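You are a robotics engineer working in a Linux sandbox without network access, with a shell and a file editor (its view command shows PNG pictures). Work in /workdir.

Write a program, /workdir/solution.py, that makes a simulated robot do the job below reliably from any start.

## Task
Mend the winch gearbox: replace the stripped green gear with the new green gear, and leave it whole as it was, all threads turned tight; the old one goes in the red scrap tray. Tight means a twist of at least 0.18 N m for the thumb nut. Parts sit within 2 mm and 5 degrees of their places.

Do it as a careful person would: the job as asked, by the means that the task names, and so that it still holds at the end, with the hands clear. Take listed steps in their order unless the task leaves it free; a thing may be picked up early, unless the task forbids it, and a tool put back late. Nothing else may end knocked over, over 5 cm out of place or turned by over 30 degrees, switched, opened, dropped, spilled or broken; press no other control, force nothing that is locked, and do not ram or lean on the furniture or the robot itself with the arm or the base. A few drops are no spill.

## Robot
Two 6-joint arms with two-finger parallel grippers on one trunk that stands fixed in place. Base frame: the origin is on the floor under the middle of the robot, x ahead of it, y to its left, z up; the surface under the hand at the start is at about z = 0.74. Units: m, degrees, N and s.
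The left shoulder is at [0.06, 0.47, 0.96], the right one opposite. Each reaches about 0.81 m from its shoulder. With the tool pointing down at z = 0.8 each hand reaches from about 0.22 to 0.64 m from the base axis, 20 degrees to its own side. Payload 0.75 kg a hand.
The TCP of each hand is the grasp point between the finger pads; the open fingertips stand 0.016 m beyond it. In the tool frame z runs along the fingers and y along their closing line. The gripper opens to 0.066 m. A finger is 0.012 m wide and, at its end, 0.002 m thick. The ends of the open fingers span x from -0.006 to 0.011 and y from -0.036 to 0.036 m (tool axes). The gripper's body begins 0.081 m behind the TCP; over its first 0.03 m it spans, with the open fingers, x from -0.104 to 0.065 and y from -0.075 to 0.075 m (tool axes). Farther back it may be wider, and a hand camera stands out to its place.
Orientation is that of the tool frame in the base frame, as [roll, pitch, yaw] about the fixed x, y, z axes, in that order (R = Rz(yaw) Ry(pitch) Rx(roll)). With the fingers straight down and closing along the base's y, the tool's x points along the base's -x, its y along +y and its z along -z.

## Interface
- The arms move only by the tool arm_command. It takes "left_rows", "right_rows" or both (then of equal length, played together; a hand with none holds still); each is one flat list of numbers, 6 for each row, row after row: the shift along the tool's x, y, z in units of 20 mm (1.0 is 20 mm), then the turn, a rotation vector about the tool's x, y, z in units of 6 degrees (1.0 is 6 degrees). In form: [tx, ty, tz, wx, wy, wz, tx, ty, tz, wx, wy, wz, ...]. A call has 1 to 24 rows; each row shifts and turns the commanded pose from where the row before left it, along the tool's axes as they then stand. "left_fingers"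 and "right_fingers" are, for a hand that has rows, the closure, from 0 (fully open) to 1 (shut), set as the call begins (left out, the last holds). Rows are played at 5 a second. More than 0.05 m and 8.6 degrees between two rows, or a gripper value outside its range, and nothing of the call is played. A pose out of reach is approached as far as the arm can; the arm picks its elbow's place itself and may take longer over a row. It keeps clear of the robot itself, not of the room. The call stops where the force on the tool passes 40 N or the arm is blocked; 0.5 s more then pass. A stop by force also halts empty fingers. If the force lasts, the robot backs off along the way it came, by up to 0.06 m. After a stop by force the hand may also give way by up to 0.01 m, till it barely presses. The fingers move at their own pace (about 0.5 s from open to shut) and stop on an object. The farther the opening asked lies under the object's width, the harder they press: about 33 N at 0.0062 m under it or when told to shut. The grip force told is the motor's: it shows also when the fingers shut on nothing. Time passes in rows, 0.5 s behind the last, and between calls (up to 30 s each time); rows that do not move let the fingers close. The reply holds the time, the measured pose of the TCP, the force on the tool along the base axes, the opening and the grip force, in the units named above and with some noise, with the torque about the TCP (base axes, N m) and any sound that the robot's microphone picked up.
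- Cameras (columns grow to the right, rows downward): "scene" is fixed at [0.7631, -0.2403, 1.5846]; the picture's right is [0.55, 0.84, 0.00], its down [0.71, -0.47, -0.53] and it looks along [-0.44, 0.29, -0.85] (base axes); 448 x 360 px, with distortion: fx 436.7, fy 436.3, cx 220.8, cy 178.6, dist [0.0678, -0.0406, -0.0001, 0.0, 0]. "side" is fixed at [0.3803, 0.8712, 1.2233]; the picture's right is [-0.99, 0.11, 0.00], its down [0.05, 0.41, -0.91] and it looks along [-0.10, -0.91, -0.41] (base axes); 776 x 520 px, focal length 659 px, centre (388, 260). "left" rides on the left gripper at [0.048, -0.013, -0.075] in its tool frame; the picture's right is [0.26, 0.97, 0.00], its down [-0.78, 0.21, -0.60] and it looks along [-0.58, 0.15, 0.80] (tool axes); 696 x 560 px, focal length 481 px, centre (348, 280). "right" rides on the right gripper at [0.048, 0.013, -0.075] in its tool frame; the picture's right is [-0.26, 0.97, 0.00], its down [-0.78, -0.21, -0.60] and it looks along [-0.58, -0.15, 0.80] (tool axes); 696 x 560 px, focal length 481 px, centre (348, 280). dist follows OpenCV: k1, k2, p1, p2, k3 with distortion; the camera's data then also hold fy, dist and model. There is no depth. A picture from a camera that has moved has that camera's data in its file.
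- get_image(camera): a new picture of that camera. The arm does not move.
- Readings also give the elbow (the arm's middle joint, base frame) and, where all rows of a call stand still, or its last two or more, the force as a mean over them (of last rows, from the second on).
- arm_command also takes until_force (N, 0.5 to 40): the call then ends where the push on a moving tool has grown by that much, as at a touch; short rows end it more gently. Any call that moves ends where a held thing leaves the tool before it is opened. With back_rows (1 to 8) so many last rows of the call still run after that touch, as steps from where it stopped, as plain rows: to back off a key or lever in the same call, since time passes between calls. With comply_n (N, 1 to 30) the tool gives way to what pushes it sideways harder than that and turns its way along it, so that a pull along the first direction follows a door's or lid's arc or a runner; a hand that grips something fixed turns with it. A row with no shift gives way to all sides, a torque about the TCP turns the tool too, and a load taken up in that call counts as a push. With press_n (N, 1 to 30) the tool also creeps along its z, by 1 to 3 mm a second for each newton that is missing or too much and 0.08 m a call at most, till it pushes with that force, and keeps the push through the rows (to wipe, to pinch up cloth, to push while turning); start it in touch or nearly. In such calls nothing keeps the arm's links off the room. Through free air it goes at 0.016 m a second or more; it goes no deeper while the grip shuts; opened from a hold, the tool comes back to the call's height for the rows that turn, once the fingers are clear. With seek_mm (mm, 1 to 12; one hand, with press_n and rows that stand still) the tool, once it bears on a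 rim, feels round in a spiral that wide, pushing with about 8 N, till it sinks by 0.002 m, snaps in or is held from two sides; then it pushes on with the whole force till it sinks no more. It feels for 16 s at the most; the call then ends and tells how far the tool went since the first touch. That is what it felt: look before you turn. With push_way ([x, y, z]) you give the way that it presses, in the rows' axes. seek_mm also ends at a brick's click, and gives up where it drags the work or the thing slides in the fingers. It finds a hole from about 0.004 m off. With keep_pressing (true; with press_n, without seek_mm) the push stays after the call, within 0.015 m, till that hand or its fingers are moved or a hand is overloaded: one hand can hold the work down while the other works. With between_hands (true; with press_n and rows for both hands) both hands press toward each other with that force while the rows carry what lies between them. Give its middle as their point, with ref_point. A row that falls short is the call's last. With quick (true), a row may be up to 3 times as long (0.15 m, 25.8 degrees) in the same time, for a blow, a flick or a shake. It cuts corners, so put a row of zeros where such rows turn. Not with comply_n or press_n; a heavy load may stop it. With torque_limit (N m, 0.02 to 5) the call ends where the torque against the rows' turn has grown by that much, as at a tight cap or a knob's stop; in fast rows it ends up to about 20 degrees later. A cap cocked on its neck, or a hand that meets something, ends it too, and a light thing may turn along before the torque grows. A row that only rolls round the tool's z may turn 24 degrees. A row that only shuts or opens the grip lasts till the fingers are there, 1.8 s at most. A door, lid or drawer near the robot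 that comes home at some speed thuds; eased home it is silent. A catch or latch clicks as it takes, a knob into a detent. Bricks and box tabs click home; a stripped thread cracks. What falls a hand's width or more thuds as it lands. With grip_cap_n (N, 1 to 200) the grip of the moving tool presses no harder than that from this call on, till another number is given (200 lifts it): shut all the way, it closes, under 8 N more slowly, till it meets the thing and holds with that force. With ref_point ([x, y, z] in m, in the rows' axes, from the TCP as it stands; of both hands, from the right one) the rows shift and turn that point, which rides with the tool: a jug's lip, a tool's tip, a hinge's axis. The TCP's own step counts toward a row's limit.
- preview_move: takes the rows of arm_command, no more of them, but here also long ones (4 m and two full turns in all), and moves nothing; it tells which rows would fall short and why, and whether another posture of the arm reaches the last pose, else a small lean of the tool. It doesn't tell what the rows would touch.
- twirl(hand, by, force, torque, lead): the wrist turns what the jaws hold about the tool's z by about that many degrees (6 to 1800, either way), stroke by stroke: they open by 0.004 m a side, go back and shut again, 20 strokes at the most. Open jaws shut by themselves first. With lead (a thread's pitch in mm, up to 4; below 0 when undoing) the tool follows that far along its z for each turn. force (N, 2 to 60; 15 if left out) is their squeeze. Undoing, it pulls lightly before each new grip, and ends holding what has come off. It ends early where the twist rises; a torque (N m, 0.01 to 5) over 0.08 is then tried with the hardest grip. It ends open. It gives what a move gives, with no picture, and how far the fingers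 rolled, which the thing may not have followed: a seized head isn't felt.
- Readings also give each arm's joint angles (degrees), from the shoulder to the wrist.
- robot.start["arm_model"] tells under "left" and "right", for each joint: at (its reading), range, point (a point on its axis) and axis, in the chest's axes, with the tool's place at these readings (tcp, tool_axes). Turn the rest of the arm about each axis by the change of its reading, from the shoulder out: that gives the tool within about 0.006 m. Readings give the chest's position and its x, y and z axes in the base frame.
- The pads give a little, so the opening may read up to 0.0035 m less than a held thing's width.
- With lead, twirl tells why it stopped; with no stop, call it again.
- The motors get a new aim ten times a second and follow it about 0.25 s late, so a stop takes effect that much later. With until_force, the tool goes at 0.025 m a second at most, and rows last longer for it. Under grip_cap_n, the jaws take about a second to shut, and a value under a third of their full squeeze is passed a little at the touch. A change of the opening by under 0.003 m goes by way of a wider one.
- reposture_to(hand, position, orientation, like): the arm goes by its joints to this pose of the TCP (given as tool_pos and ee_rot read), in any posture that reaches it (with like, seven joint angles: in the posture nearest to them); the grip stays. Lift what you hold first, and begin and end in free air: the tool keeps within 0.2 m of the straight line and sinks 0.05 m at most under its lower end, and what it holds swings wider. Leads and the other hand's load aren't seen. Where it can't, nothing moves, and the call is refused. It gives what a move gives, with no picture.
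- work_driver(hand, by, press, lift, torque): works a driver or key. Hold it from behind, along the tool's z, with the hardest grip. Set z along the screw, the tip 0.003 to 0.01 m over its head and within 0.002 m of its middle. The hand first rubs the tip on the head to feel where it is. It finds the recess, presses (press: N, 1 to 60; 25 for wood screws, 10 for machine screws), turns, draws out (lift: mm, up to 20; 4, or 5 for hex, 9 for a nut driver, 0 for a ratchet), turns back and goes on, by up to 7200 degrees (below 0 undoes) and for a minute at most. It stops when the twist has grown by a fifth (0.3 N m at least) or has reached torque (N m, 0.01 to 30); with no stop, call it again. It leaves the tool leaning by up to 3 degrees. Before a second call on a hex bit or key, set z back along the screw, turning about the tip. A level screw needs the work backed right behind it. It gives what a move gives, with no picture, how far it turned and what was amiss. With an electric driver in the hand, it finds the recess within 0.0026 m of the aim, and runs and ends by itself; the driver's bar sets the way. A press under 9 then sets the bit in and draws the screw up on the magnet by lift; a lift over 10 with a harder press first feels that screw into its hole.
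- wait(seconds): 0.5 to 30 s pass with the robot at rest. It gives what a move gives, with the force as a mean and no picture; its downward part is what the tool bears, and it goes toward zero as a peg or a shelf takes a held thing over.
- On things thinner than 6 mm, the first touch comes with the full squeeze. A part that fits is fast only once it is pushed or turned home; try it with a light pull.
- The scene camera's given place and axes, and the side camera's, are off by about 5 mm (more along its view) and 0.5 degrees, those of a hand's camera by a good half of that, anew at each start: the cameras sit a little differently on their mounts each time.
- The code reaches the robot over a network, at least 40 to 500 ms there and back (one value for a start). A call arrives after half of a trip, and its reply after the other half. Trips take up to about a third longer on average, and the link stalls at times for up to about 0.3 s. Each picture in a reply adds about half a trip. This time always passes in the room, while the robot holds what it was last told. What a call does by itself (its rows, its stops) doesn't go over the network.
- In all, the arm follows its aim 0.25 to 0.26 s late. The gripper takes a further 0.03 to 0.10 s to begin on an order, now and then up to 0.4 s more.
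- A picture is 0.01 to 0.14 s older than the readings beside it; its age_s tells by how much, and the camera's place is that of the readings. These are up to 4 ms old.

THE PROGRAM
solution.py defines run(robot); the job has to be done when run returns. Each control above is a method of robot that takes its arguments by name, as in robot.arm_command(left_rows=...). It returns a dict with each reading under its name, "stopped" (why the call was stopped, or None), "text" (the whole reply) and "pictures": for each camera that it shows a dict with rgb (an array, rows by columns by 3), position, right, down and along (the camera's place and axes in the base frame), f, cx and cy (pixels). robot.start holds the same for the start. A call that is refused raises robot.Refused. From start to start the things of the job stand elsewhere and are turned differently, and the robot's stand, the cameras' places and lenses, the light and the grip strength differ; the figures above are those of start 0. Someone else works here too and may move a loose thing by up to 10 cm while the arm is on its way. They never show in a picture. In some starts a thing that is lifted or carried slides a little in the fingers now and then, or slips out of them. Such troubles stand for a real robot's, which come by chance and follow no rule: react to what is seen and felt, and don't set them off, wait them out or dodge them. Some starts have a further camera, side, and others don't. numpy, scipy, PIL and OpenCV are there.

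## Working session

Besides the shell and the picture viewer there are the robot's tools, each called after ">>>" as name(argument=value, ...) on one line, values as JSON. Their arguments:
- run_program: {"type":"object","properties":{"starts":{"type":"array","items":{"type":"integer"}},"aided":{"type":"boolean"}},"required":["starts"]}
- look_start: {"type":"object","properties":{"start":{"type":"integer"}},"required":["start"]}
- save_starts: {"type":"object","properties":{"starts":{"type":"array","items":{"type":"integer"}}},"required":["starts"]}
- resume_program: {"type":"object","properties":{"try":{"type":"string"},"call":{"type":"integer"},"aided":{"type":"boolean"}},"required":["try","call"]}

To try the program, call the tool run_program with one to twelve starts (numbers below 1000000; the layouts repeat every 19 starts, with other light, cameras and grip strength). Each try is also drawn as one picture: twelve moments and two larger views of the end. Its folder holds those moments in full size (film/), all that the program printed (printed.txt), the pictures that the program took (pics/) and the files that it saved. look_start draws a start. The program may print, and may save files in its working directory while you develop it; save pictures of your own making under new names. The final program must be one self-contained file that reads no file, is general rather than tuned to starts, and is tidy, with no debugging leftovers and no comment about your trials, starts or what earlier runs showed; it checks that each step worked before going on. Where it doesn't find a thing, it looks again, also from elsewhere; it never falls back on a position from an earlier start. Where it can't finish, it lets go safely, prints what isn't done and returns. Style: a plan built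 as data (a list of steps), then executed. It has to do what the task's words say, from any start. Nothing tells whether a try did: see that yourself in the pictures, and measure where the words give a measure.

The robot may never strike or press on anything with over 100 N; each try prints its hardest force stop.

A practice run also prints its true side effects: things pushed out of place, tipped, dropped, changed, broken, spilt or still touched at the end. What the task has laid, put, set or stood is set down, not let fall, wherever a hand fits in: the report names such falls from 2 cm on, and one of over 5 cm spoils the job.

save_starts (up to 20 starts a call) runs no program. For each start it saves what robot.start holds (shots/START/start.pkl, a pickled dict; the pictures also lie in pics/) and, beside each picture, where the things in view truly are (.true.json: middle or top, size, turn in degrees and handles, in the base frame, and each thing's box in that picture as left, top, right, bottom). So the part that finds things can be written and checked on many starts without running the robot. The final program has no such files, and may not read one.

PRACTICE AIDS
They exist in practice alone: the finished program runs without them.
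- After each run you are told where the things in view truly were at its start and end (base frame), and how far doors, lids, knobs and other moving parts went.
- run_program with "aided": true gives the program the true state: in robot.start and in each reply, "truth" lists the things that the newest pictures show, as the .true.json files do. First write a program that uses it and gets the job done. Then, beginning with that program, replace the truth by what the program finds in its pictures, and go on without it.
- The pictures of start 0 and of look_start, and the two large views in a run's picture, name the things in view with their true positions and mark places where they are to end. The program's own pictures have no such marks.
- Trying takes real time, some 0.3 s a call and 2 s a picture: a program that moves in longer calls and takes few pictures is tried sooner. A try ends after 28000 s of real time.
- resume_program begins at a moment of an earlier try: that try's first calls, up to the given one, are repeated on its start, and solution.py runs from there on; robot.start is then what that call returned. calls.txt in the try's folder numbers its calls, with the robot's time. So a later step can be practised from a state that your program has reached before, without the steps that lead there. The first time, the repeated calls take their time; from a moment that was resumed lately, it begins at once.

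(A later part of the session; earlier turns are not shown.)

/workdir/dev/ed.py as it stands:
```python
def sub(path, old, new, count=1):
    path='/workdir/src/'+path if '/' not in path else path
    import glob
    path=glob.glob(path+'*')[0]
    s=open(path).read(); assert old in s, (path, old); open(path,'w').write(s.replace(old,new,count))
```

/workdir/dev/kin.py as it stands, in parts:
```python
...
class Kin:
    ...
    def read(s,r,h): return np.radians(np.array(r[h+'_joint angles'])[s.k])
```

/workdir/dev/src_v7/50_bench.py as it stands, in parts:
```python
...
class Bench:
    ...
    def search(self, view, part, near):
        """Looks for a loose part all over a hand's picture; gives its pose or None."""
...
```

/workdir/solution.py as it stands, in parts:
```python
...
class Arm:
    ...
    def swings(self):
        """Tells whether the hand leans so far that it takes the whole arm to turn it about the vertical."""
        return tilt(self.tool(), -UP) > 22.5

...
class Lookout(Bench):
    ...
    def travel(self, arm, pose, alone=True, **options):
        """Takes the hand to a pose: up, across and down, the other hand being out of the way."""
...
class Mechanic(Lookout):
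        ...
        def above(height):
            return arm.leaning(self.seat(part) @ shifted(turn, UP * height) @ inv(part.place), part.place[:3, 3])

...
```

>>> run_program(starts=[1011,1003,2010,2018,2029,2037,2000,2001], aided=true)

```text
start 1011: the program ran to its end; ended at 1478 s after 748 calls; force stops 0; side effects: none; picture: runs/038_start1011/film.png
truly, at the start (base frame, m): gearbox case middle [0.479, -0.094, 0.786], turned -97.0 degrees; orange gear middle [0.481, -0.076, 0.795], turned -97.0 degrees; green gear middle [0.461, 0.157, 0.765], turned 129.0 degrees; blue drum gear middle [0.472, -0.148, 0.804], turned -97.0 degrees; bridge bar middle [0.479, -0.094, 0.822], turned -97.0 degrees; thumb nut middle [0.492, 0.005, 0.832], turned -97.0 degrees; thumb nut middle [0.466, -0.194, 0.832], turned -97.0 degrees; stripped green gear middle [0.479, -0.113, 0.8], turned -97.0 degrees; winch scrap top [0.466, -0.357, 0.744], turned -81.0 degrees; peg board middle [0.447, 0.209, 0.752], turned -85.0 degrees; thirty-six-tooth gear middle [0.63, 0.011, 0.747], turned -78.0 degrees; twenty-four-tooth gear middle [0.63, 0.07, 0.747], turned -50.0 degrees; forty-tooth gear middle [0.63, 0.129, 0.747], turned -126.0 degrees; red scrap tray middle [0.466, -0.357, 0.755], turned -81.0 degrees; gears tray middle [0.66, 0.07, 0.76], turned -90.0 degrees; forty-tooth gear middle [0.69, 0.07, 0.747], turned -95.0 degrees
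truly, at the end (base frame, m): gearbox case middle [0.47, -0.09, 0.786], turned -100.0 degrees; orange gear middle [0.473, -0.072, 0.795], turned -99.0 degrees; green gear middle [0.467, -0.108, 0.8], turned 65.0 degrees; blue drum gear middle [0.461, -0.144, 0.804], turned -106.0 degrees; bridge bar middle [0.47, -0.09, 0.822], turned -100.0 degrees; thumb nut middle [0.486, 0.008, 0.832], turned -80.0 degrees; thumb nut middle [0.453, -0.189, 0.832], turned 169.0 degrees; stripped green gear middle [0.471, -0.357, 0.761], turned -112.0 degrees; winch scrap top [0.466, -0.357, 0.744], turned -81.0 degrees; main mouse middle [0.466, 0.574, 0.761], turned -48.0 degrees; red scrap tray middle [0.466, -0.357, 0.755], turned -81.0 degrees; hard mouse pad middle [0.437, 0.593, 0.741], turned -87.0 degrees; main mouse second button middle [0.496, 0.581, 0.767], slid to -0.0 (shut 0.0, open 0.001); memory stick middle [0.584, 0.384, 0.744], turned -70.0 degrees; peg board middle [0.447, 0.209, 0.752], turned -85.0 degrees; nine-hole beam middle [0.61, -0.31, 0.745], turned -28.0 degrees
truly, parts that move: main mouse second button slides from 0 (shut) to 1 (open) mm: -0 at the start, -0 to -0 on the way, -0 at the end; main mouse main button slides from 0 (shut) to 1 (open) mm: -0 at the start, -0 to -0 on the way, -0 at the end; main mouse wheel turns from 0 (shut) to 360 (open) degrees: -0 at the start, -0 to -0 on the way, -0 at the end; tower power button slides from 0 (shut) to 2 (open) mm: -0 at the start, -0 to -0 on the way, -0 at the end; generator crank turns from 0 (shut) to 360 (open) degrees: -0 at the start, -0 to -0 on the way, -0 at the end; top drawer slides from 0 (shut) to 380 (open) mm: 0 at the start, 0 to 0 on the way, 0 at the end; generator pinion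 turns from 0 (shut) to 360 (open) degrees: 0 at the start, 0 to 0 on the way, 0 at the end
Reached step 13 of 13

start 1003: the program ran to its end; ended at 1295 s after 700 calls; force stops 0; side effects: none; picture: runs/038_start1003/film.png
truly, at the start (base frame, m): gearbox case middle [0.403, -0.068, 0.786], turned -134.0 degrees; orange gear middle [0.415, -0.054, 0.795], turned -134.0 degrees; green gear middle [0.352, 0.088, 0.769], turned -83.0 degrees; blue drum gear middle [0.365, -0.107, 0.804], turned -134.0 degrees; bridge bar middle [0.403, -0.068, 0.822], turned -134.0 degrees; thumb nut middle [0.472, 0.005, 0.832], turned -134.0 degrees; thumb nut middle [0.334, -0.14, 0.832], turned -134.0 degrees; stripped green gear middle [0.392, -0.082, 0.8], turned -134.0 degrees; winch scrap top [0.395, -0.274, 0.744], turned 103.0 degrees; red scrap tray middle [0.395, -0.274, 0.755], turned 103.0 degrees; nine-hole beam middle [0.56, -0.36, 0.745], turned -28.0 degrees; peg board middle [0.38, 0.141, 0.752], turned -65.0 degrees; model wheel middle [0.594, -0.2, 0.755], turned -58.0 degrees; thirty-six-tooth gear middle [0.59, -0.44, 0.743], turned -90.0 degrees; model wheel middle [0.646, -0.26, 0.755], turned -62.0 degrees; wheels tray middle [0.62, -0.2, 0.76], turned -90.0 degrees
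truly, at the end (base frame, m): gearbox case middle [0.397, -0.067, 0.786], turned -131.0 degrees; orange gear middle [0.41, -0.053, 0.795], turned -130.0 degrees; green gear middle [0.386, -0.081, 0.8], turned -92.0 degrees; blue drum gear middle [0.362, -0.108, 0.804], turned -132.0 degrees; bridge bar middle [0.397, -0.067, 0.822], turned -131.0 degrees; thumb nut middle [0.464, 0.008, 0.832], turned -178.0 degrees; thumb nut middle [0.331, -0.142, 0.832], turned 130.0 degrees; stripped green gear middle [0.398, -0.274, 0.761], turned -152.0 degrees; winch scrap top [0.395, -0.274, 0.744], turned 103.0 degrees; programming lead plug middle [0.531, 0.569, 0.968], turned -90.0 degrees; main mouse middle [0.416, 0.524, 0.761], turned -48.0 degrees; tower power button middle [0.541, 0.53, 0.854], slid to -0.0 (shut 0.0, open 0.002); main mouse second button middle [0.446, 0.531, 0.767], slid to -0.0 (shut 0.0, open 0.001); hard mouse pad middle [0.387, 0.543, 0.741], turned -87.0 degrees; disc tray middle [0.608, 0.532, 1.036], slid to 0.0 (shut 0.0, open 0.14); red scrap tray middle [0.395, -0.274, 0.755], turned 103.0 degrees
truly, parts that move: tower power button slides from 0 (shut) to 2 (open) mm: -0 at the start, -0 to -0 on the way, -0 at the end; main mouse second button slides from 0 (shut) to 1 (open) mm: -0 at the start, -0 to -0 on the way, -0 at the end; disc tray slides from 0 (shut) to 140 (open) mm: 0 at the start, 0 to 0 on the way, 0 at the end; main mouse wheel turns from 0 (shut) to 360 (open) degrees: -0 at the start, -0 to -0 on the way, -0 at the end; main mouse main button slides from 0 (shut) to 1 (open) mm: -0 at the start, -0 to -0 on the way, -0 at the end; generator crank turns from 0 (shut) to 360 (open) degrees: -0 at the start, -0 to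 -0 on the way, -0 at the end; top drawer slides from 0 (shut) to 380 (open) mm: 0 at the start, 0 to 0 on the way, 0 at the end
Reached step 13 of 13

start 2010: the program ran to its end; ended at 1253 s after 703 calls; force stops 0; side effects: none; picture: runs/038_start2010/film.png
truly, at the start (base frame, m): gearbox case middle [0.403, -0.068, 0.786], turned -134.0 degrees; orange gear middle [0.415, -0.054, 0.795], turned -134.0 degrees; green gear middle [0.352, 0.088, 0.769], turned -83.0 degrees; blue drum gear middle [0.365, -0.107, 0.804], turned -134.0 degrees; bridge bar middle [0.403, -0.068, 0.822], turned -134.0 degrees; thumb nut middle [0.472, 0.005, 0.832], turned -134.0 degrees; thumb nut middle [0.334, -0.14, 0.832], turned -134.0 degrees; stripped green gear middle [0.392, -0.082, 0.8], turned -134.0 degrees; winch scrap top [0.395, -0.274, 0.744], turned 103.0 degrees; peg board middle [0.38, 0.141, 0.752], turned -65.0 degrees; red scrap tray middle [0.395, -0.274, 0.755], turned 103.0 degrees; nine-hole beam middle [0.56, -0.36, 0.745], turned -28.0 degrees; model wheel middle [0.594, -0.2, 0.755], turned -58.0 degrees; model wheel middle [0.646, -0.26, 0.755], turned -62.0 degrees; thirty-six-tooth gear middle [0.59, -0.44, 0.743], turned -90.0 degrees; forty-tooth gear middle [0.58, 0.079, 0.747], turned -126.0 degrees
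truly, at the end (base frame, m): gearbox case middle [0.406, -0.075, 0.786], turned -135.0 degrees; orange gear middle [0.419, -0.062, 0.795], turned -135.0 degrees; green gear middle [0.393, -0.088, 0.8], turned -94.0 degrees; blue drum gear middle [0.368, -0.113, 0.804], turned -138.0 degrees; bridge bar middle [0.406, -0.075, 0.822], turned -135.0 degrees; thumb nut middle [0.477, -0.004, 0.832], turned 141.0 degrees; thumb nut middle [0.335, -0.145, 0.832], turned 131.0 degrees; stripped green gear middle [0.399, -0.277, 0.761], turned -152.0 degrees; winch scrap top [0.395, -0.274, 0.744], turned 103.0 degrees; main mouse middle [0.416, 0.524, 0.761], turned -48.0 degrees; hard mouse pad middle [0.387, 0.543, 0.741], turned -87.0 degrees; red scrap tray middle [0.395, -0.274, 0.755], turned 103.0 degrees; memory stick middle [0.534, 0.334, 0.744], turned -70.0 degrees; nine-hole beam middle [0.56, -0.36, 0.745], turned -28.0 degrees; thirty-six-tooth gear middle [0.59, -0.44, 0.743], turned -90.0 degrees; generator crank middle [0.663, -0.6, 0.823], turned to -0.0 degrees (shut 0.0, open 360.0)
truly, parts that move: main mouse wheel turns from 0 (shut) to 360 (open) degrees: -0 at the start, -0 to -0 on the way, -0 at the end; main mouse second button slides from 0 (shut) to 1 (open) mm: -0 at the start, -0 to -0 on the way, -0 at the end; generator crank turns from 0 (shut) to 360 (open) degrees: -0 at the start, -0 to -0 on the way, -0 at the end; main mouse main button slides from 0 (shut) to 1 (open) mm: -0 at the start, -0 to -0 on the way, -0 at the end; tower power button slides from 0 (shut) to 2 (open) mm: -0 at the start, -0 to -0 on the way, -0 at the end; top drawer slides from 0 (shut) to 380 (open) mm: 0 at the start, 0 to 0 on the way, 0 at the end
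Reached step 13 of 13

start 2018: the program ran to its end; ended at 1621 s after 807 calls; force stops 1, the hardest at 40 N; side effects: none; picture: runs/038_start2018/film.png
truly, at the start (base frame, m): gearbox case middle [0.479, -0.094, 0.786], turned -97.0 degrees; orange gear middle [0.481, -0.076, 0.795], turned -97.0 degrees; green gear middle [0.461, 0.157, 0.765], turned 129.0 degrees; blue drum gear middle [0.472, -0.148, 0.804], turned -97.0 degrees; bridge bar middle [0.479, -0.094, 0.822], turned -97.0 degrees; thumb nut middle [0.492, 0.005, 0.832], turned -97.0 degrees; thumb nut middle [0.466, -0.194, 0.832], turned -97.0 degrees; stripped green gear middle [0.479, -0.113, 0.8], turned -97.0 degrees; winch scrap top [0.466, -0.357, 0.744], turned -81.0 degrees; red scrap tray middle [0.466, -0.357, 0.755], turned -81.0 degrees; nine-hole beam middle [0.61, -0.31, 0.745], turned -28.0 degrees; peg board middle [0.447, 0.209, 0.752], turned -85.0 degrees; thirty-six-tooth gear middle [0.64, -0.39, 0.743], turned -90.0 degrees; generator crank middle [0.713, -0.55, 0.823], turned to -0.0 degrees (shut 0.0, open 360.0); generator pinion middle [0.723, -0.585, 0.84], turned to 0.0 degrees (shut 0.0, open 360.0); model wheel middle [0.696, -0.21, 0.755], turned -62.0 degrees
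truly, at the end (base frame, m): gearbox case middle [0.465, -0.087, 0.786], turned -95.0 degrees; orange gear middle [0.467, -0.069, 0.795], turned -95.0 degrees; green gear middle [0.464, -0.105, 0.8], turned 86.0 degrees; blue drum gear middle [0.46, -0.141, 0.804], turned -95.0 degrees; bridge bar middle [0.465, -0.087, 0.822], turned -95.0 degrees; thumb nut middle [0.475, 0.013, 0.832], turned -93.0 degrees; thumb nut middle [0.456, -0.186, 0.832], turned 176.0 degrees; stripped green gear middle [0.47, -0.358, 0.761], turned -127.0 degrees; winch scrap top [0.466, -0.357, 0.744], turned -81.0 degrees; main mouse middle [0.466, 0.574, 0.761], turned -48.0 degrees; hard mouse pad middle [0.437, 0.593, 0.741], turned -87.0 degrees; main mouse second button middle [0.496, 0.581, 0.767], slid to -0.0 (shut 0.0, open 0.001); red scrap tray middle [0.466, -0.357, 0.755], turned -81.0 degrees; memory stick middle [0.584, 0.384, 0.744], turned -70.0 degrees; peg board middle [0.447, 0.209, 0.752], turned -85.0 degrees; thirty-six-tooth gear middle [0.64, -0.39, 0.743], turned -90.0 degrees
truly, parts that move: generator crank turns from 0 (shut) to 360 (open) degrees: -0 at the start, -0 to -0 on the way, -0 at the end; generator pinion turns from 0 (shut) to 360 (open) degrees: 0 at the start, 0 to 0 on the way, 0 at the end; main mouse second button slides from 0 (shut) to 1 (open) mm: -0 at the start, -0 to -0 on the way, -0 at the end; main mouse main button slides from 0 (shut) to 1 (open) mm: -0 at the start, -0 to -0 on the way, -0 at the end; main mouse wheel turns from 0 (shut) to 360 (open) degrees: -0 at the start, -0 to -0 on the way, -0 at the end; tower power button slides from 0 (shut) to 2 (open) mm: -0 at the start, -0 to -0 on the way, -0 at the end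; top drawer slides from 0 (shut) to 380 (open) mm: 0 at the start, 0 to 0 on the way, 0 at the end
screw on the motor-end nut: the motor-end nut does not catch its thread
screw on the motor-end nut: the left hand was stopped
screw on the motor-end nut: the motor-end nut has slid in the fingers
Reached step 13 of 13

start 2029: the program ran to its end; ended at 1528 s after 715 calls; force stops 0; side effects: none; picture: runs/038_start2029/film.png
truly, at the start (base frame, m): gearbox case middle [0.403, -0.068, 0.786], turned -134.0 degrees; orange gear middle [0.415, -0.054, 0.795], turned -134.0 degrees; green gear middle [0.352, 0.088, 0.769], turned -83.0 degrees; blue drum gear middle [0.365, -0.107, 0.804], turned -134.0 degrees; bridge bar middle [0.403, -0.068, 0.822], turned -134.0 degrees; thumb nut middle [0.472, 0.005, 0.832], turned -134.0 degrees; thumb nut middle [0.334, -0.14, 0.832], turned -134.0 degrees; stripped green gear middle [0.392, -0.082, 0.8], turned -134.0 degrees; winch scrap top [0.395, -0.274, 0.744], turned 103.0 degrees; peg board middle [0.38, 0.141, 0.752], turned -65.0 degrees; red scrap tray middle [0.395, -0.274, 0.755], turned 103.0 degrees; forty-tooth gear middle [0.58, 0.079, 0.747], turned -126.0 degrees; twenty-four-tooth gear middle [0.58, 0.02, 0.747], turned -50.0 degrees; nine-hole beam middle [0.56, -0.36, 0.745], turned -28.0 degrees; thirty-six-tooth gear middle [0.58, -0.039, 0.747], turned -78.0 degrees; gears tray middle [0.61, 0.02, 0.76], turned -90.0 degrees
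truly, at the end (base frame, m): gearbox case middle [0.396, -0.066, 0.786], turned -130.0 degrees; orange gear middle [0.407, -0.052, 0.795], turned -131.0 degrees; green gear middle [0.384, -0.079, 0.8], turned -89.0 degrees; blue drum gear middle [0.36, -0.107, 0.804], turned -131.0 degrees; bridge bar middle [0.396, -0.065, 0.822], turned -130.0 degrees; thumb nut middle [0.46, 0.01, 0.832], turned 15.0 degrees; thumb nut middle [0.331, -0.142, 0.832], turned 162.0 degrees; stripped green gear middle [0.4, -0.275, 0.761], turned -153.0 degrees; winch scrap top [0.395, -0.274, 0.744], turned 103.0 degrees; main mouse middle [0.416, 0.524, 0.761], turned -48.0 degrees; main mouse second button middle [0.446, 0.531, 0.767], slid to -0.0 (shut 0.0, open 0.001); hard mouse pad middle [0.387, 0.543, 0.741], turned -87.0 degrees; red scrap tray middle [0.395, -0.274, 0.755], turned 103.0 degrees; memory stick middle [0.534, 0.334, 0.744], turned -70.0 degrees; nine-hole beam middle [0.56, -0.36, 0.745], turned -28.0 degrees; thirty-six-tooth gear middle [0.59, -0.44, 0.743], turned -90.0 degrees
truly, parts that move: main mouse second button slides from 0 (shut) to 1 (open) mm: -0 at the start, -0 to -0 on the way, -0 at the end; main mouse wheel turns from 0 (shut) to 360 (open) degrees: -0 at the start, -0 to -0 on the way, -0 at the end; main mouse main button slides from 0 (shut) to 1 (open) mm: -0 at the start, -0 to -0 on the way, -0 at the end; tower power button slides from 0 (shut) to 2 (open) mm: -0 at the start, -0 to -0 on the way, -0 at the end; generator crank turns from 0 (shut) to 360 (open) degrees: -0 at the start, -0 to -0 on the way, -0 at the end; top drawer slides from 0 (shut) to 380 (open) mm: 0 at the start, 0 to 0 on the way, 0 at the end
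fit the bridge bar: the bridge bar is no longer where it was
screw on the motor-end nut: the motor-end nut does not catch its thread
Reached step 13 of 13

start 2037: the program ran to its end; ended at 1448 s after 785 calls; force stops 0; side effects: none; picture: runs/038_start2037/film.png
truly, at the start (base frame, m): gearbox case middle [0.479, -0.094, 0.786], turned -97.0 degrees; orange gear middle [0.481, -0.076, 0.795], turned -97.0 degrees; green gear middle [0.46, 0.157, 0.765], turned 129.0 degrees; blue drum gear middle [0.472, -0.148, 0.804], turned -97.0 degrees; bridge bar middle [0.479, -0.094, 0.822], turned -97.0 degrees; thumb nut middle [0.492, 0.005, 0.832], turned -97.0 degrees; thumb nut middle [0.466, -0.193, 0.832], turned -97.0 degrees; stripped green gear middle [0.479, -0.113, 0.8], turned -97.0 degrees; winch scrap top [0.466, -0.357, 0.744], turned -81.0 degrees; peg board middle [0.447, 0.209, 0.752], turned -85.0 degrees; red scrap tray middle [0.466, -0.357, 0.755], turned -81.0 degrees; twenty-four-tooth gear middle [0.63, 0.07, 0.747], turned -50.0 degrees; thirty-six-tooth gear middle [0.63, 0.011, 0.747], turned -78.0 degrees; forty-tooth gear middle [0.63, 0.129, 0.747], turned -126.0 degrees; gears tray middle [0.66, 0.07, 0.76], turned -90.0 degrees; nine-hole beam middle [0.61, -0.31, 0.745], turned -28.0 degrees
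truly, at the end (base frame, m): gearbox case middle [0.472, -0.09, 0.786], turned -96.0 degrees; orange gear middle [0.474, -0.072, 0.795], turned -94.0 degrees; green gear middle [0.47, -0.108, 0.8], turned 81.0 degrees; blue drum gear middle [0.466, -0.144, 0.804], turned -95.0 degrees; bridge bar middle [0.472, -0.09, 0.822], turned -96.0 degrees; thumb nut middle [0.482, 0.01, 0.832], turned -96.0 degrees; thumb nut middle [0.461, -0.189, 0.832], turned 175.0 degrees; stripped green gear middle [0.47, -0.358, 0.761], turned -113.0 degrees; winch scrap top [0.466, -0.357, 0.744], turned -81.0 degrees; programming lead plug middle [0.581, 0.619, 0.968], turned -90.0 degrees; main mouse middle [0.466, 0.574, 0.761], turned -48.0 degrees; hard mouse pad middle [0.437, 0.593, 0.741], turned -87.0 degrees; red scrap tray middle [0.466, -0.357, 0.755], turned -81.0 degrees; main mouse second button middle [0.496, 0.581, 0.767], slid to -0.0 (shut 0.0, open 0.001); memory stick middle [0.584, 0.384, 0.744], turned -70.0 degrees; peg board middle [0.447, 0.209, 0.752], turned -85.0 degrees
truly, parts that move: main mouse second button slides from 0 (shut) to 1 (open) mm: -0 at the start, -0 to -0 on the way, -0 at the end; main mouse main button slides from 0 (shut) to 1 (open) mm: -0 at the start, -0 to -0 on the way, -0 at the end; main mouse wheel turns from 0 (shut) to 360 (open) degrees: -0 at the start, -0 to -0 on the way, -0 at the end; generator crank turns from 0 (shut) to 360 (open) degrees: -0 at the start, -0 to -0 on the way, -0 at the end; generator pinion turns from 0 (shut) to 360 (open) degrees: 0 at the start, 0 to 0 on the way, 0 at the end
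Reached step 13 of 13

start 2000: the program ran to its end; ended at 969 s after 472 calls; force stops 0; side effects: none; picture: runs/038_start2000/film.png
truly, at the start (base frame, m): gearbox case middle [0.342, 0.054, 0.786], turned -43.0 degrees; orange gear middle [0.329, 0.067, 0.795], turned -43.0 degrees; green gear middle [0.352, 0.279, 0.767], turned -117.0 degrees; blue drum gear middle [0.382, 0.017, 0.804], turned -43.0 degrees; bridge bar middle [0.342, 0.054, 0.822], turned -43.0 degrees; thumb nut middle [0.269, 0.123, 0.832], turned -43.0 degrees; thumb nut middle [0.415, -0.014, 0.832], turned -43.0 degrees; stripped green gear middle [0.357, 0.043, 0.8], turned -43.0 degrees; winch scrap top [0.317, -0.166, 0.744], turned 50.0 degrees; peg board middle [0.392, 0.236, 0.752], turned -90.0 degrees; red scrap tray middle [0.317, -0.166, 0.755], turned 50.0 degrees; forty-tooth gear middle [0.53, 0.179, 0.747], turned -126.0 degrees; fifteen-hole beam middle [0.528, 0.334, 0.749], turned -88.0 degrees; twenty-four-tooth gear middle [0.53, 0.12, 0.747], turned -50.0 degrees; gears tray middle [0.56, 0.12, 0.76], turned -90.0 degrees; eleven-hole beam middle [0.556, 0.34, 0.749], turned -91.0 degrees
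truly, at the end (base frame, m): gearbox case middle [0.339, 0.056, 0.786], turned -46.0 degrees; orange gear middle [0.327, 0.069, 0.795], turned -45.0 degrees; green gear middle [0.351, 0.043, 0.8], turned -159.0 degrees; blue drum gear middle [0.376, 0.016, 0.804], turned -46.0 degrees; bridge bar middle [0.339, 0.056, 0.822], turned -46.0 degrees; thumb nut middle [0.27, 0.128, 0.832], turned -145.0 degrees; thumb nut middle [0.408, -0.016, 0.832], turned -127.0 degrees; stripped green gear middle [0.32, -0.165, 0.761], turned -57.0 degrees; winch scrap top [0.318, -0.166, 0.744], turned 50.0 degrees; hard mouse pad middle [0.337, 0.643, 0.741], turned -87.0 degrees; memory stick middle [0.484, 0.434, 0.744], turned -70.0 degrees; generator crank middle [0.613, -0.5, 0.823], turned to -0.0 degrees (shut 0.0, open 360.0); generator pinion middle [0.623, -0.535, 0.84], turned to 0.0 degrees (shut 0.0, open 360.0); peg board middle [0.392, 0.236, 0.752], turned -90.0 degrees; fifteen-hole beam middle [0.528, 0.334, 0.749], turned -88.0 degrees; thirty-six-tooth gear middle [0.54, -0.34, 0.743], turned -90.0 degrees
truly, parts that move: generator crank turns from 0 (shut) to 360 (open) degrees: -0 at the start, -0 to -0 on the way, -0 at the end; main mouse second button slides from 0 (shut) to 1 (open) mm: -0 at the start, -0 to -0 on the way, -0 at the end; tower power button slides from 0 (shut) to 2 (open) mm: -0 at the start, -0 to -0 on the way, -0 at the end; generator pinion turns from 0 (shut) to 360 (open) degrees: 0 at the start, 0 to 0 on the way, 0 at the end
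Reached step 13 of 13

start 2001: the program ran to its end; ended at 894 s after 486 calls; force stops 0; side effects: none; picture: runs/038_start2001/film.png
truly, at the start (base frame, m): gearbox case middle [0.36, -0.056, 0.786], turned -92.0 degrees; orange gear middle [0.361, -0.038, 0.795], turned -92.0 degrees; green gear middle [0.443, 0.155, 0.757], turned 9.0 degrees; blue drum gear middle [0.359, -0.111, 0.804], turned -92.0 degrees; bridge bar middle [0.36, -0.056, 0.822], turned -92.0 degrees; thumb nut middle [0.363, 0.044, 0.832], turned -92.0 degrees; thumb nut middle [0.358, -0.156, 0.832], turned -92.0 degrees; stripped green gear middle [0.362, -0.075, 0.8], turned -92.0 degrees; winch scrap top [0.37, -0.293, 0.744], turned -122.0 degrees; red scrap tray middle [0.37, -0.293, 0.755], turned -122.0 degrees; nine-hole beam middle [0.56, -0.26, 0.745], turned -28.0 degrees; model wheel middle [0.594, -0.1, 0.755], turned -58.0 degrees; thirty-six-tooth gear middle [0.59, -0.34, 0.743], turned -90.0 degrees; wheels tray middle [0.62, -0.1, 0.76], turned -90.0 degrees; model wheel middle [0.646, -0.16, 0.755], turned -62.0 degrees; peg board middle [0.406, 0.292, 0.752], turned -64.0 degrees
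truly, at the end (base frame, m): gearbox case middle [0.355, -0.055, 0.786], turned -91.0 degrees; orange gear middle [0.355, -0.037, 0.795], turned -90.0 degrees; green gear middle [0.354, -0.073, 0.8], turned -25.0 degrees; blue drum gear middle [0.353, -0.109, 0.804], turned -90.0 degrees; bridge bar middle [0.355, -0.055, 0.822], turned -91.0 degrees; thumb nut middle [0.357, 0.045, 0.832], turned 173.0 degrees; thumb nut middle [0.352, -0.155, 0.832], turned 170.0 degrees; stripped green gear middle [0.373, -0.294, 0.761], turned -125.0 degrees; winch scrap top [0.37, -0.293, 0.744], turned -122.0 degrees; main mouse middle [0.416, 0.624, 0.761], turned -48.0 degrees; red scrap tray middle [0.37, -0.293, 0.755], turned -122.0 degrees; main mouse second button middle [0.446, 0.631, 0.767], slid to -0.0 (shut 0.0, open 0.001); hard mouse pad middle [0.387, 0.643, 0.741], turned -87.0 degrees; peg board middle [0.406, 0.292, 0.752], turned -64.0 degrees; memory stick middle [0.534, 0.434, 0.744], turned -70.0 degrees; generator crank middle [0.663, -0.5, 0.823], turned to -0.0 degrees (shut 0.0, open 360.0)
truly, parts that move: main mouse second button slides from 0 (shut) to 1 (open) mm: -0 at the start, -0 to -0 on the way, -0 at the end; main mouse wheel turns from 0 (shut) to 360 (open) degrees: -0 at the start, -0 to -0 on the way, -0 at the end; generator crank turns from 0 (shut) to 360 (open) degrees: -0 at the start, -0 to -0 on the way, -0 at the end; generator pinion turns from 0 (shut) to 360 (open) degrees: 0 at the start, 0 to 0 on the way, 0 at the end; tower power button slides from 0 (shut) to 2 (open) mm: -0 at the start, -0 to -0 on the way, -0 at the end; top drawer slides from 0 (shut) to 380 (open) mm: 0 at the start, 0 to 0 on the way, 0 at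 the end
Reached step 13 of 13
```

```bash
cd /workdir && awk '/step 10 /{f=1} f' runs/038_start2018/log.txt | grep -v -E 'surprise|n[0-9]+_(sight|measure)' | head -64 | cut -c1-210
```

```text
CHECKPOINT 457 step 10 screw on the motor-end nut clock 940 cpu 63
take motor-end nut left lean 26 roll -52 [369.21  56.41 739.36] tilt 0
      shut 26.6 F [-3.3  3.5  5.9]
      lifted 32.3 F [ 1.3 -0.7 -6.8]
      in hand 0.67 [ 5.39  0.09 21.76] [-25.63   0.25 -51.24] open 26.6 rel [ -30.1  -115.35  -55.25] tilt [0.73 0.51] yaw 96.7
      in hand 0.54 [ 5.11  0.22 22.36] [-24.66   0.3  -51.72] open 26.6 rel [-1.1  -1.34 32.21] tilt [ 0.34 -0.65] yaw -140.5
      in hand 0.58 [ 4.64  0.32 22.97] [-23.91   0.08 -52.07] open 26.6 rel [ 0.17 -1.8   7.96] tilt [ 0.49 -0.36] yaw -140.9
      touched rel [2.23 0.59 5.76] tilt [ 0.01 -0.71] yaw -140.8 F [-8.  11.5  4.4]
      circled rel [4.32 3.84 5.42] tilt [-0.13 -1.68] yaw -141.2 F [  7.9 -12.4  10.8]
      turned -130 rise 6.65 T [-0.02 -0.28  0.16] roll T -0.03 F [-14.3  10.3   2.9]
      lifted 11.4 F [ 6.2 -4.5 -6.7]
n231_box_rise_left call 482 score 0.40 n 456 [-0.75  2.48 -0.01] [-0.33  0.38  0.15]
      in hand 0.63 [ 4.93  0.09 21.57] [-24.9   -0.13 -51.6 ] open 26.2 rel [-1.29 -6.3  18.04] tilt [-0.51  0.65] yaw 0.2
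TROUBLE screw on the motor-end nut the motor-end nut does not catch its thread | call 482
      in hand 0.59 [ 4.77  0.05 21.95] [-24.39   0.58 -51.84] open 26.2 rel [-0.87  0.59 31.93] tilt [-0.64 -0.15] yaw 125.2
      in hand 0.52 [ 4.55 -0.02 22.3 ] [-24.47   1.24 -51.79] open 26.2 rel [-2.3  -1.49  6.39] tilt [-0.33  0.55] yaw 125.7
  call 491 arm_command {} -> stopped in row 3 (left hand): the force on the tool passed its limit at 40 N (the readings are from after the stop); the commanded pose is now the measured one ['clock: 1016.2', 'st
TROUBLE screw on the motor-end nut the left hand was stopped | call 491
      in hand 0.57 [ 3.3   0.08 22.91] [-23.31   0.15 -52.34] open 26.2 rel [-2.14  1.57 30.89] tilt [ 1.85 -0.49] yaw 125.7
      in hand 0.58 [ 2.87  0.2  23.48] [-22.54  -0.   -52.67] open 26.2 rel [-1.64 -0.51 10.58] tilt [ 1.03 -0.84] yaw 125.8
      touched rel [-0.35  0.95  5.62] tilt [ 0.63 -1.17] yaw 125.5 F [ 6.  -9.8  8.7]
TROUBLE screw on the motor-end nut the motor-end nut has slid in the fingers | call 501
      in hand 0.65 [ 2.27  0.16 24.01] [-23.32   0.32 -52.33] open 26.2 rel [ -33.88 -113.01  -44.61] tilt [-0.1   0.86] yaw 112.0
      set down motor-end nut [372.   56.  740.3] height -2.0 F [-5.3  8.5  5. ]
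      released [-0.49 -0.14 -0.22]
take motor-end nut left lean 26 roll -52 [368.06  58.29 739.15] tilt 0
      shut 26.6 F [-7.   5.8  4.6]
      lifted 32.9 F [ 0.9 -0.8 -7.5]
      in hand 0.67 [ 5.73  0.09 21.63] [-25.48   0.35 -51.32] open 26.6 rel [ -31.53 -116.93  -53.98] tilt [0.79 0.61] yaw 96.9
      in hand 0.56 [ 5.61  0.2  21.92] [-24.6    0.29 -51.75] open 26.6 rel [ 1.1   0.98 32.92] tilt [ 0.08 -0.83] yaw -140.6
      in hand 0.58 [ 5.04 -0.17 22.09] [-23.75   0.73 -52.14] open 26.6 rel [0.12 0.51 6.19] tilt [ 0.04 -0.72] yaw -140.2
      touched rel [-0.09 -0.92  5.84] tilt [ 0.12 -0.87] yaw -140.6 F [ 2.7 -7.3 11.7]
      circled rel [-0.18 -0.71  5.81] tilt [ 0.15 -0.94] yaw -140.6 F [ 5.8 -9.9 13.1]
      turned -130 rise 6.65 T [-0.01 -0.01  0.05] roll T -0.04 F [-19.1  16.8   4.9]
      lifted 2.3 F [ -3.2   1.2 -13. ]
n260_box_rise_left call 535 score 0.49 n 516 [-4.3   3.4   2.49] [ 0.28 -0.31  1.  ]
      rise 6.65 seen +0.07 miss [-0.11  0.52  0.64]
      shut 26.2 F [-12.6  16.3   0.2]
      turned -130 rise 6.20 T [-0.06 -0.08  0.13] roll T -0.08 F [-14.7  11.3   4. ]
      released [3.26 2.83 4.7 ]
      rise 6.20 seen -0.13 miss [8.38 0.13 0.02]
      shut 26.9 F [-2.3  4.7 -1.4]
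      turned -130 rise 5.75 T [ 0.07 -0.36  0.14] roll T 0.01 F [-18.3  14.8   3.9]
      released [4.24 2.64 2.25]
      rise 5.75 seen -0.36 miss [ 6.28 -0.26  3.99]
      shut 26.2 F [-1.8  1.2  2.8]
      turned -130 rise 5.29 T [-0.05 -0.25  0.11] roll T 0.01 F [-17.5  13.5   5.8]
      released [4.75 2.45 0.74]
      rise 5.29 seen +0.01 miss [6.45 0.94 1.46]
      shut 26.6 F [ 6.2 -9.2  0.1]
      turned -130 rise 4.84 T [ 0.   -0.24  0.16] roll T -0.05 F [-14.2  11.9   3.4]
      released [4.69 4.72 1.71]
      rise 4.84 seen -0.21 miss [ 8.02 -0.7   1.91]
      shut 26.2 F [-7.6 10.9  1.6]
      turned -130 rise 4.39 T [-0.09 -0.23  0.14] roll T -0.01 F [-14.4  10.3   1.5]
      released [6.19 1.39 2.97]
      rise 4.39 seen -0.31 miss [7.58 1.73 1.85]
      shut 26.9 F [-5.6  8.3 -3.7]
      turned -130 rise 3.94 T [-0.12 -0.12  0.13] roll T -0.05 F [-18.7  15.9   4.6]
      released [ 5.26  3.31 -1.05]
      rise 3.94 seen -0.24 miss [ 6.56 -0.07  0.17]
      shut 26.2 F [ 5.4 -6.5 -2.3]
      turned -130 rise 3.49 T [ 0.03 -0.12  0.03] roll T 0.02 F [-11.7   9.9   4.5]
      released [ 4.32  3.97 -1.69]
```

```bash
cd /workdir && cat dev/n4.py | head -30; python3 dev/n4.py runs/038_* 2>&1 | cut -c1-200 | head -40
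```

```text
"""the last turns of each nut: true yaw against the box (from the end) and the wrist's reading"""
import sys; sys.path.insert(0,'/workdir/dev')
from n1 import *
for run in sys.argv[1:]:
    run=run.split('/')[-1]; ev=load(run); S=steps(run)
    for step,end in ((10,-1),(11,1)):
        if step+1 not in S: continue
        rows=[]
        for i in range(S[step],S[step+1]):
            n,a,r=ev[i]
            if n!='arm_command': continue
            h='left' if 'left_rows' in a else 'right'; R=np.reshape(a[h+'_rows'],(-1,6))
            if 0.02<r[h+'_width']<0.03 and abs(R[:,:5]).max()==0 and R[:,5].sum()>0 and nut(r,end):
                z=Rotation.from_euler('xyz',r[h+'_ee_rot'],degrees=True).as_matrix()[:,2]
                rows.append((nut(r,end)[0],abs(np.array(r[h+'_ft_torque'])@z)))
        print(run[4:],step,' '.join('%d:%.2f'%((y-rows[-1][0]+180)%360-180,t) for y,t in rows[-8:]))
start1003 10 36:0.08 22:0.12 9:0.28 6:0.34 4:0.29 3:0.36 0:0.45
start1003 11 -111:0.17 -61:0.06 -9:0.01 41:0.00 26:0.01 12:0.12 0:0.30 0:0.38
start1011 10 51:0.14 34:0.06 21:0.16 8:0.23 4:0.34 2:0.37 0:0.40
start1011 11 -56:0.04 -4:0.02 48:0.00 34:0.01 20:0.18 6:0.38 2:0.37 0:0.41
start2000 10 47:0.09 33:0.09 19:0.10 5:0.36 3:0.32 3:0.25 2:0.30 0:0.42
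start2000 11 -109:0.12 -58:0.03 -6:0.04 47:0.04 33:0.08 18:0.15 4:0.33 0:0.47
start2001 10 -162:0.07 -112:0.05 -61:0.04 -11:0.02 40:0.02 26:0.09 12:0.21 0:0.48
start2001 11 -162:0.04 -112:0.05 -61:0.00 -9:0.03 40:0.03 26:0.06 11:0.16 0:0.45
start2010 10 57:0.15 31:0.12 18:0.17 6:0.33 4:0.33 0:0.38
start2010 11 42:0.03 28:0.12 14:0.23 9:0.24 6:0.29 6:0.32 3:0.35 0:0.42
start2018 10 4:0.32 2:0.21 1:0.25 0:0.39
start2018 11 49:0.01 35:0.05 20:0.08 7:0.27 4:0.30 4:0.23 3:0.32 0:0.41
start2029 10 16:0.20 4:0.37 0:0.46
start2029 11 -65:0.03 -14:0.10 37:0.02 25:0.11 10:0.20 6:0.27 3:0.31 0:0.41
start2037 10 22:0.13 18:0.17 6:0.29 2:0.29 2:0.32 1:0.35 0:0.44
start2037 11 -160:0.05 -112:0.04 -60:0.11 -8:0.02 43:0.02 28:0.02 14:0.17 0:0.43
```

```bash
cd /workdir && cat > dev/h7.py <<'E'
import sys,re,glob,numpy as np
for run in sorted(sum([glob.glob('runs/%s_*'%p) for p in sys.argv[1:]],[])):
    L=[l for l in open(run+'/log.txt') if re.search('in hand|touched|circled|CHECKPOINT|TROUBLE|^take ',l)]
    out=[];step=None
    for i,l in enumerate(L):
        if l.startswith('CHECK'): step=int(l.split()[3])
        if l.startswith('take '): lean=re.search(r'lean (\d+)',l).group(1)
        rel=lambda s: [float(x) for x in re.search(r'rel \[([^\]]*)\]',s).group(1).split()]
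        if 'touched' in l and step in (10,11):
            a,b=rel(L[i-1]),rel(l); c=rel(L[i+1]) if 'circled' in L[i+1] else None
            out.append('s%d L%s z%.1f>%.1f xy%.1f%s%s'%(step,lean,a[2],b[2],np.hypot(*b[:2]),'' if c is None else '>%.1f'%np.hypot(*c[:2]),' MISS' if any('catch' in m for m in L[i+2:i+4]) else ''))
    print(run[5:],' | '.join(out))
E
python3 dev/h7.py 031 032 038
```

```text
031_start100 s10 L0 z12.7>6.3 xy0.5>0.5 | s11 L0 z9.0>7.6 xy0.4>0.5
031_start104 s10 L0 z11.6>5.5 xy0.7>0.7 | s11 L0 z13.7>5.3 xy0.4>0.5
031_start106 
031_start107 s10 L0 z11.7>6.0 xy0.4>0.4 | s11 L0 z12.0>6.0 xy0.7>0.7
031_start108 s10 L0 z10.2>6.6 xy0.3>0.8 | s11 L0 z12.1>7.0 xy0.3>0.2
031_start109 s10 L0 z13.2>7.3 xy0.8>0.7 | s11 L0 z12.5>7.3 xy0.5>0.5
031_start110 s10 L26 z9.2>6.4 xy0.3>0.6 | s11 L0 z11.8>6.8 xy0.3>0.3
031_start118 s10 L26 z10.2>6.1 xy0.3>0.3 | s11 L0 z11.8>6.5 xy0.6>0.5
032_start111 s10 L0 z13.1>6.7 xy0.4>0.4 | s11 L0 z12.4>7.0 xy0.6>0.5
032_start112 s10 L0 z7.7>6.6 xy0.3>0.4 | s11 L0 z11.5>6.6 xy0.3>0.3
032_start113 s10 L0 z10.9>6.5 xy0.5>0.4 | s11 L0 z10.1>6.5 xy0.8>0.9
032_start114 s10 L0 z10.5>6.6 xy0.4>0.5 | s11 L0 z10.6>6.8 xy0.7>0.6
032_start115 s10 L0 z10.8>5.9 xy0.1>0.1 | s11 L0 z12.4>5.0 xy1.4>1.4
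032_start116 s10 L0 z11.9>6.7 xy0.2>0.2 | s11 L0 z12.5>6.7 xy0.4>0.3
032_start117 s10 L0 z11.4>7.4 xy0.8>0.8 | s11 L0 z11.9>6.7 xy0.5>0.5
032_start119 s10 L0 z12.3>6.3 xy0.3>0.3 | s11 L0 z8.6>6.3 xy0.5>0.4
032_start120 s10 L0 z11.1>7.2 xy0.5>0.7 | s11 L0 z12.6>7.3 xy0.3>0.3
032_start121 s10 L0 z12.8>7.3 xy1.1>1.1 | s11 L0 z12.9>6.9 xy0.8>0.9
032_start122 s10 L0 z12.4>5.6 xy0.4>0.4 | s11 L0 z13.0>7.0 xy0.5>0.5
032_start124 s10 L0 z11.3>7.9 xy3.8>3.8 MISS | s10 L0 z12.2>6.5 xy0.7>0.7 | s11 L0 z11.2>7.2 xy0.6>0.7
038_start1003 s10 L26 z11.2>6.0 xy0.1>0.4 | s11 L0 z13.0>6.4 xy0.3>0.2
038_start1011 s10 L26 z8.1>6.7 xy1.2>1.3 | s11 L0 z11.5>6.2 xy0.2>0.2
038_start2000 s10 L0 z10.8>6.9 xy0.6>0.6 | s11 L0 z13.1>7.7 xy0.6>0.7
038_start2001 s10 L0 z11.3>6.9 xy0.4>0.4 | s11 L0 z11.1>7.2 xy0.3>0.4
038_start2010 s10 L26 z8.9>5.7 xy1.5>1.5 | s11 L0 z12.0>6.6 xy0.3>0.2
038_start2018 s10 L26 z8.0>5.8 xy2.3>5.8 MISS | s10 L26 z10.6>5.6 xy1.0 | s10 L26 z6.2>5.8 xy0.9>0.7 | s11 L0 z10.5>6.4 xy0.7>0.7
038_start2029 s10 L26 z7.8>7.1 xy1.8>5.0 MISS | s10 L26 z8.1>6.3 xy2.1>1.9 | s11 L0 z11.8>6.8 xy0.7>0.7
038_start2037 s10 L26 z8.7>6.2 xy0.2>0.3 | s11 L0 z12.0>5.8 xy0.5>0.6
```

```bash
cd /workdir && python3 - <<'E'
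import sys; sys.path.insert(0,'dev')
from ed import sub
sub('70', '''                self.travel(arm, above(top + 5), pace=5)
''', '''                self.travel(arm, above(top + (9 if arm.swings() else 5)), pace=5)
''')
E
cp -r src dev/src_v8; python3 dev/final.py && cp solution.py dev/final_v3.py && python3 -c "import ast;ast.parse(open('solution.py').read())"
```

```text
undefined []
unused local hides {'eye'}
2094 lines
```

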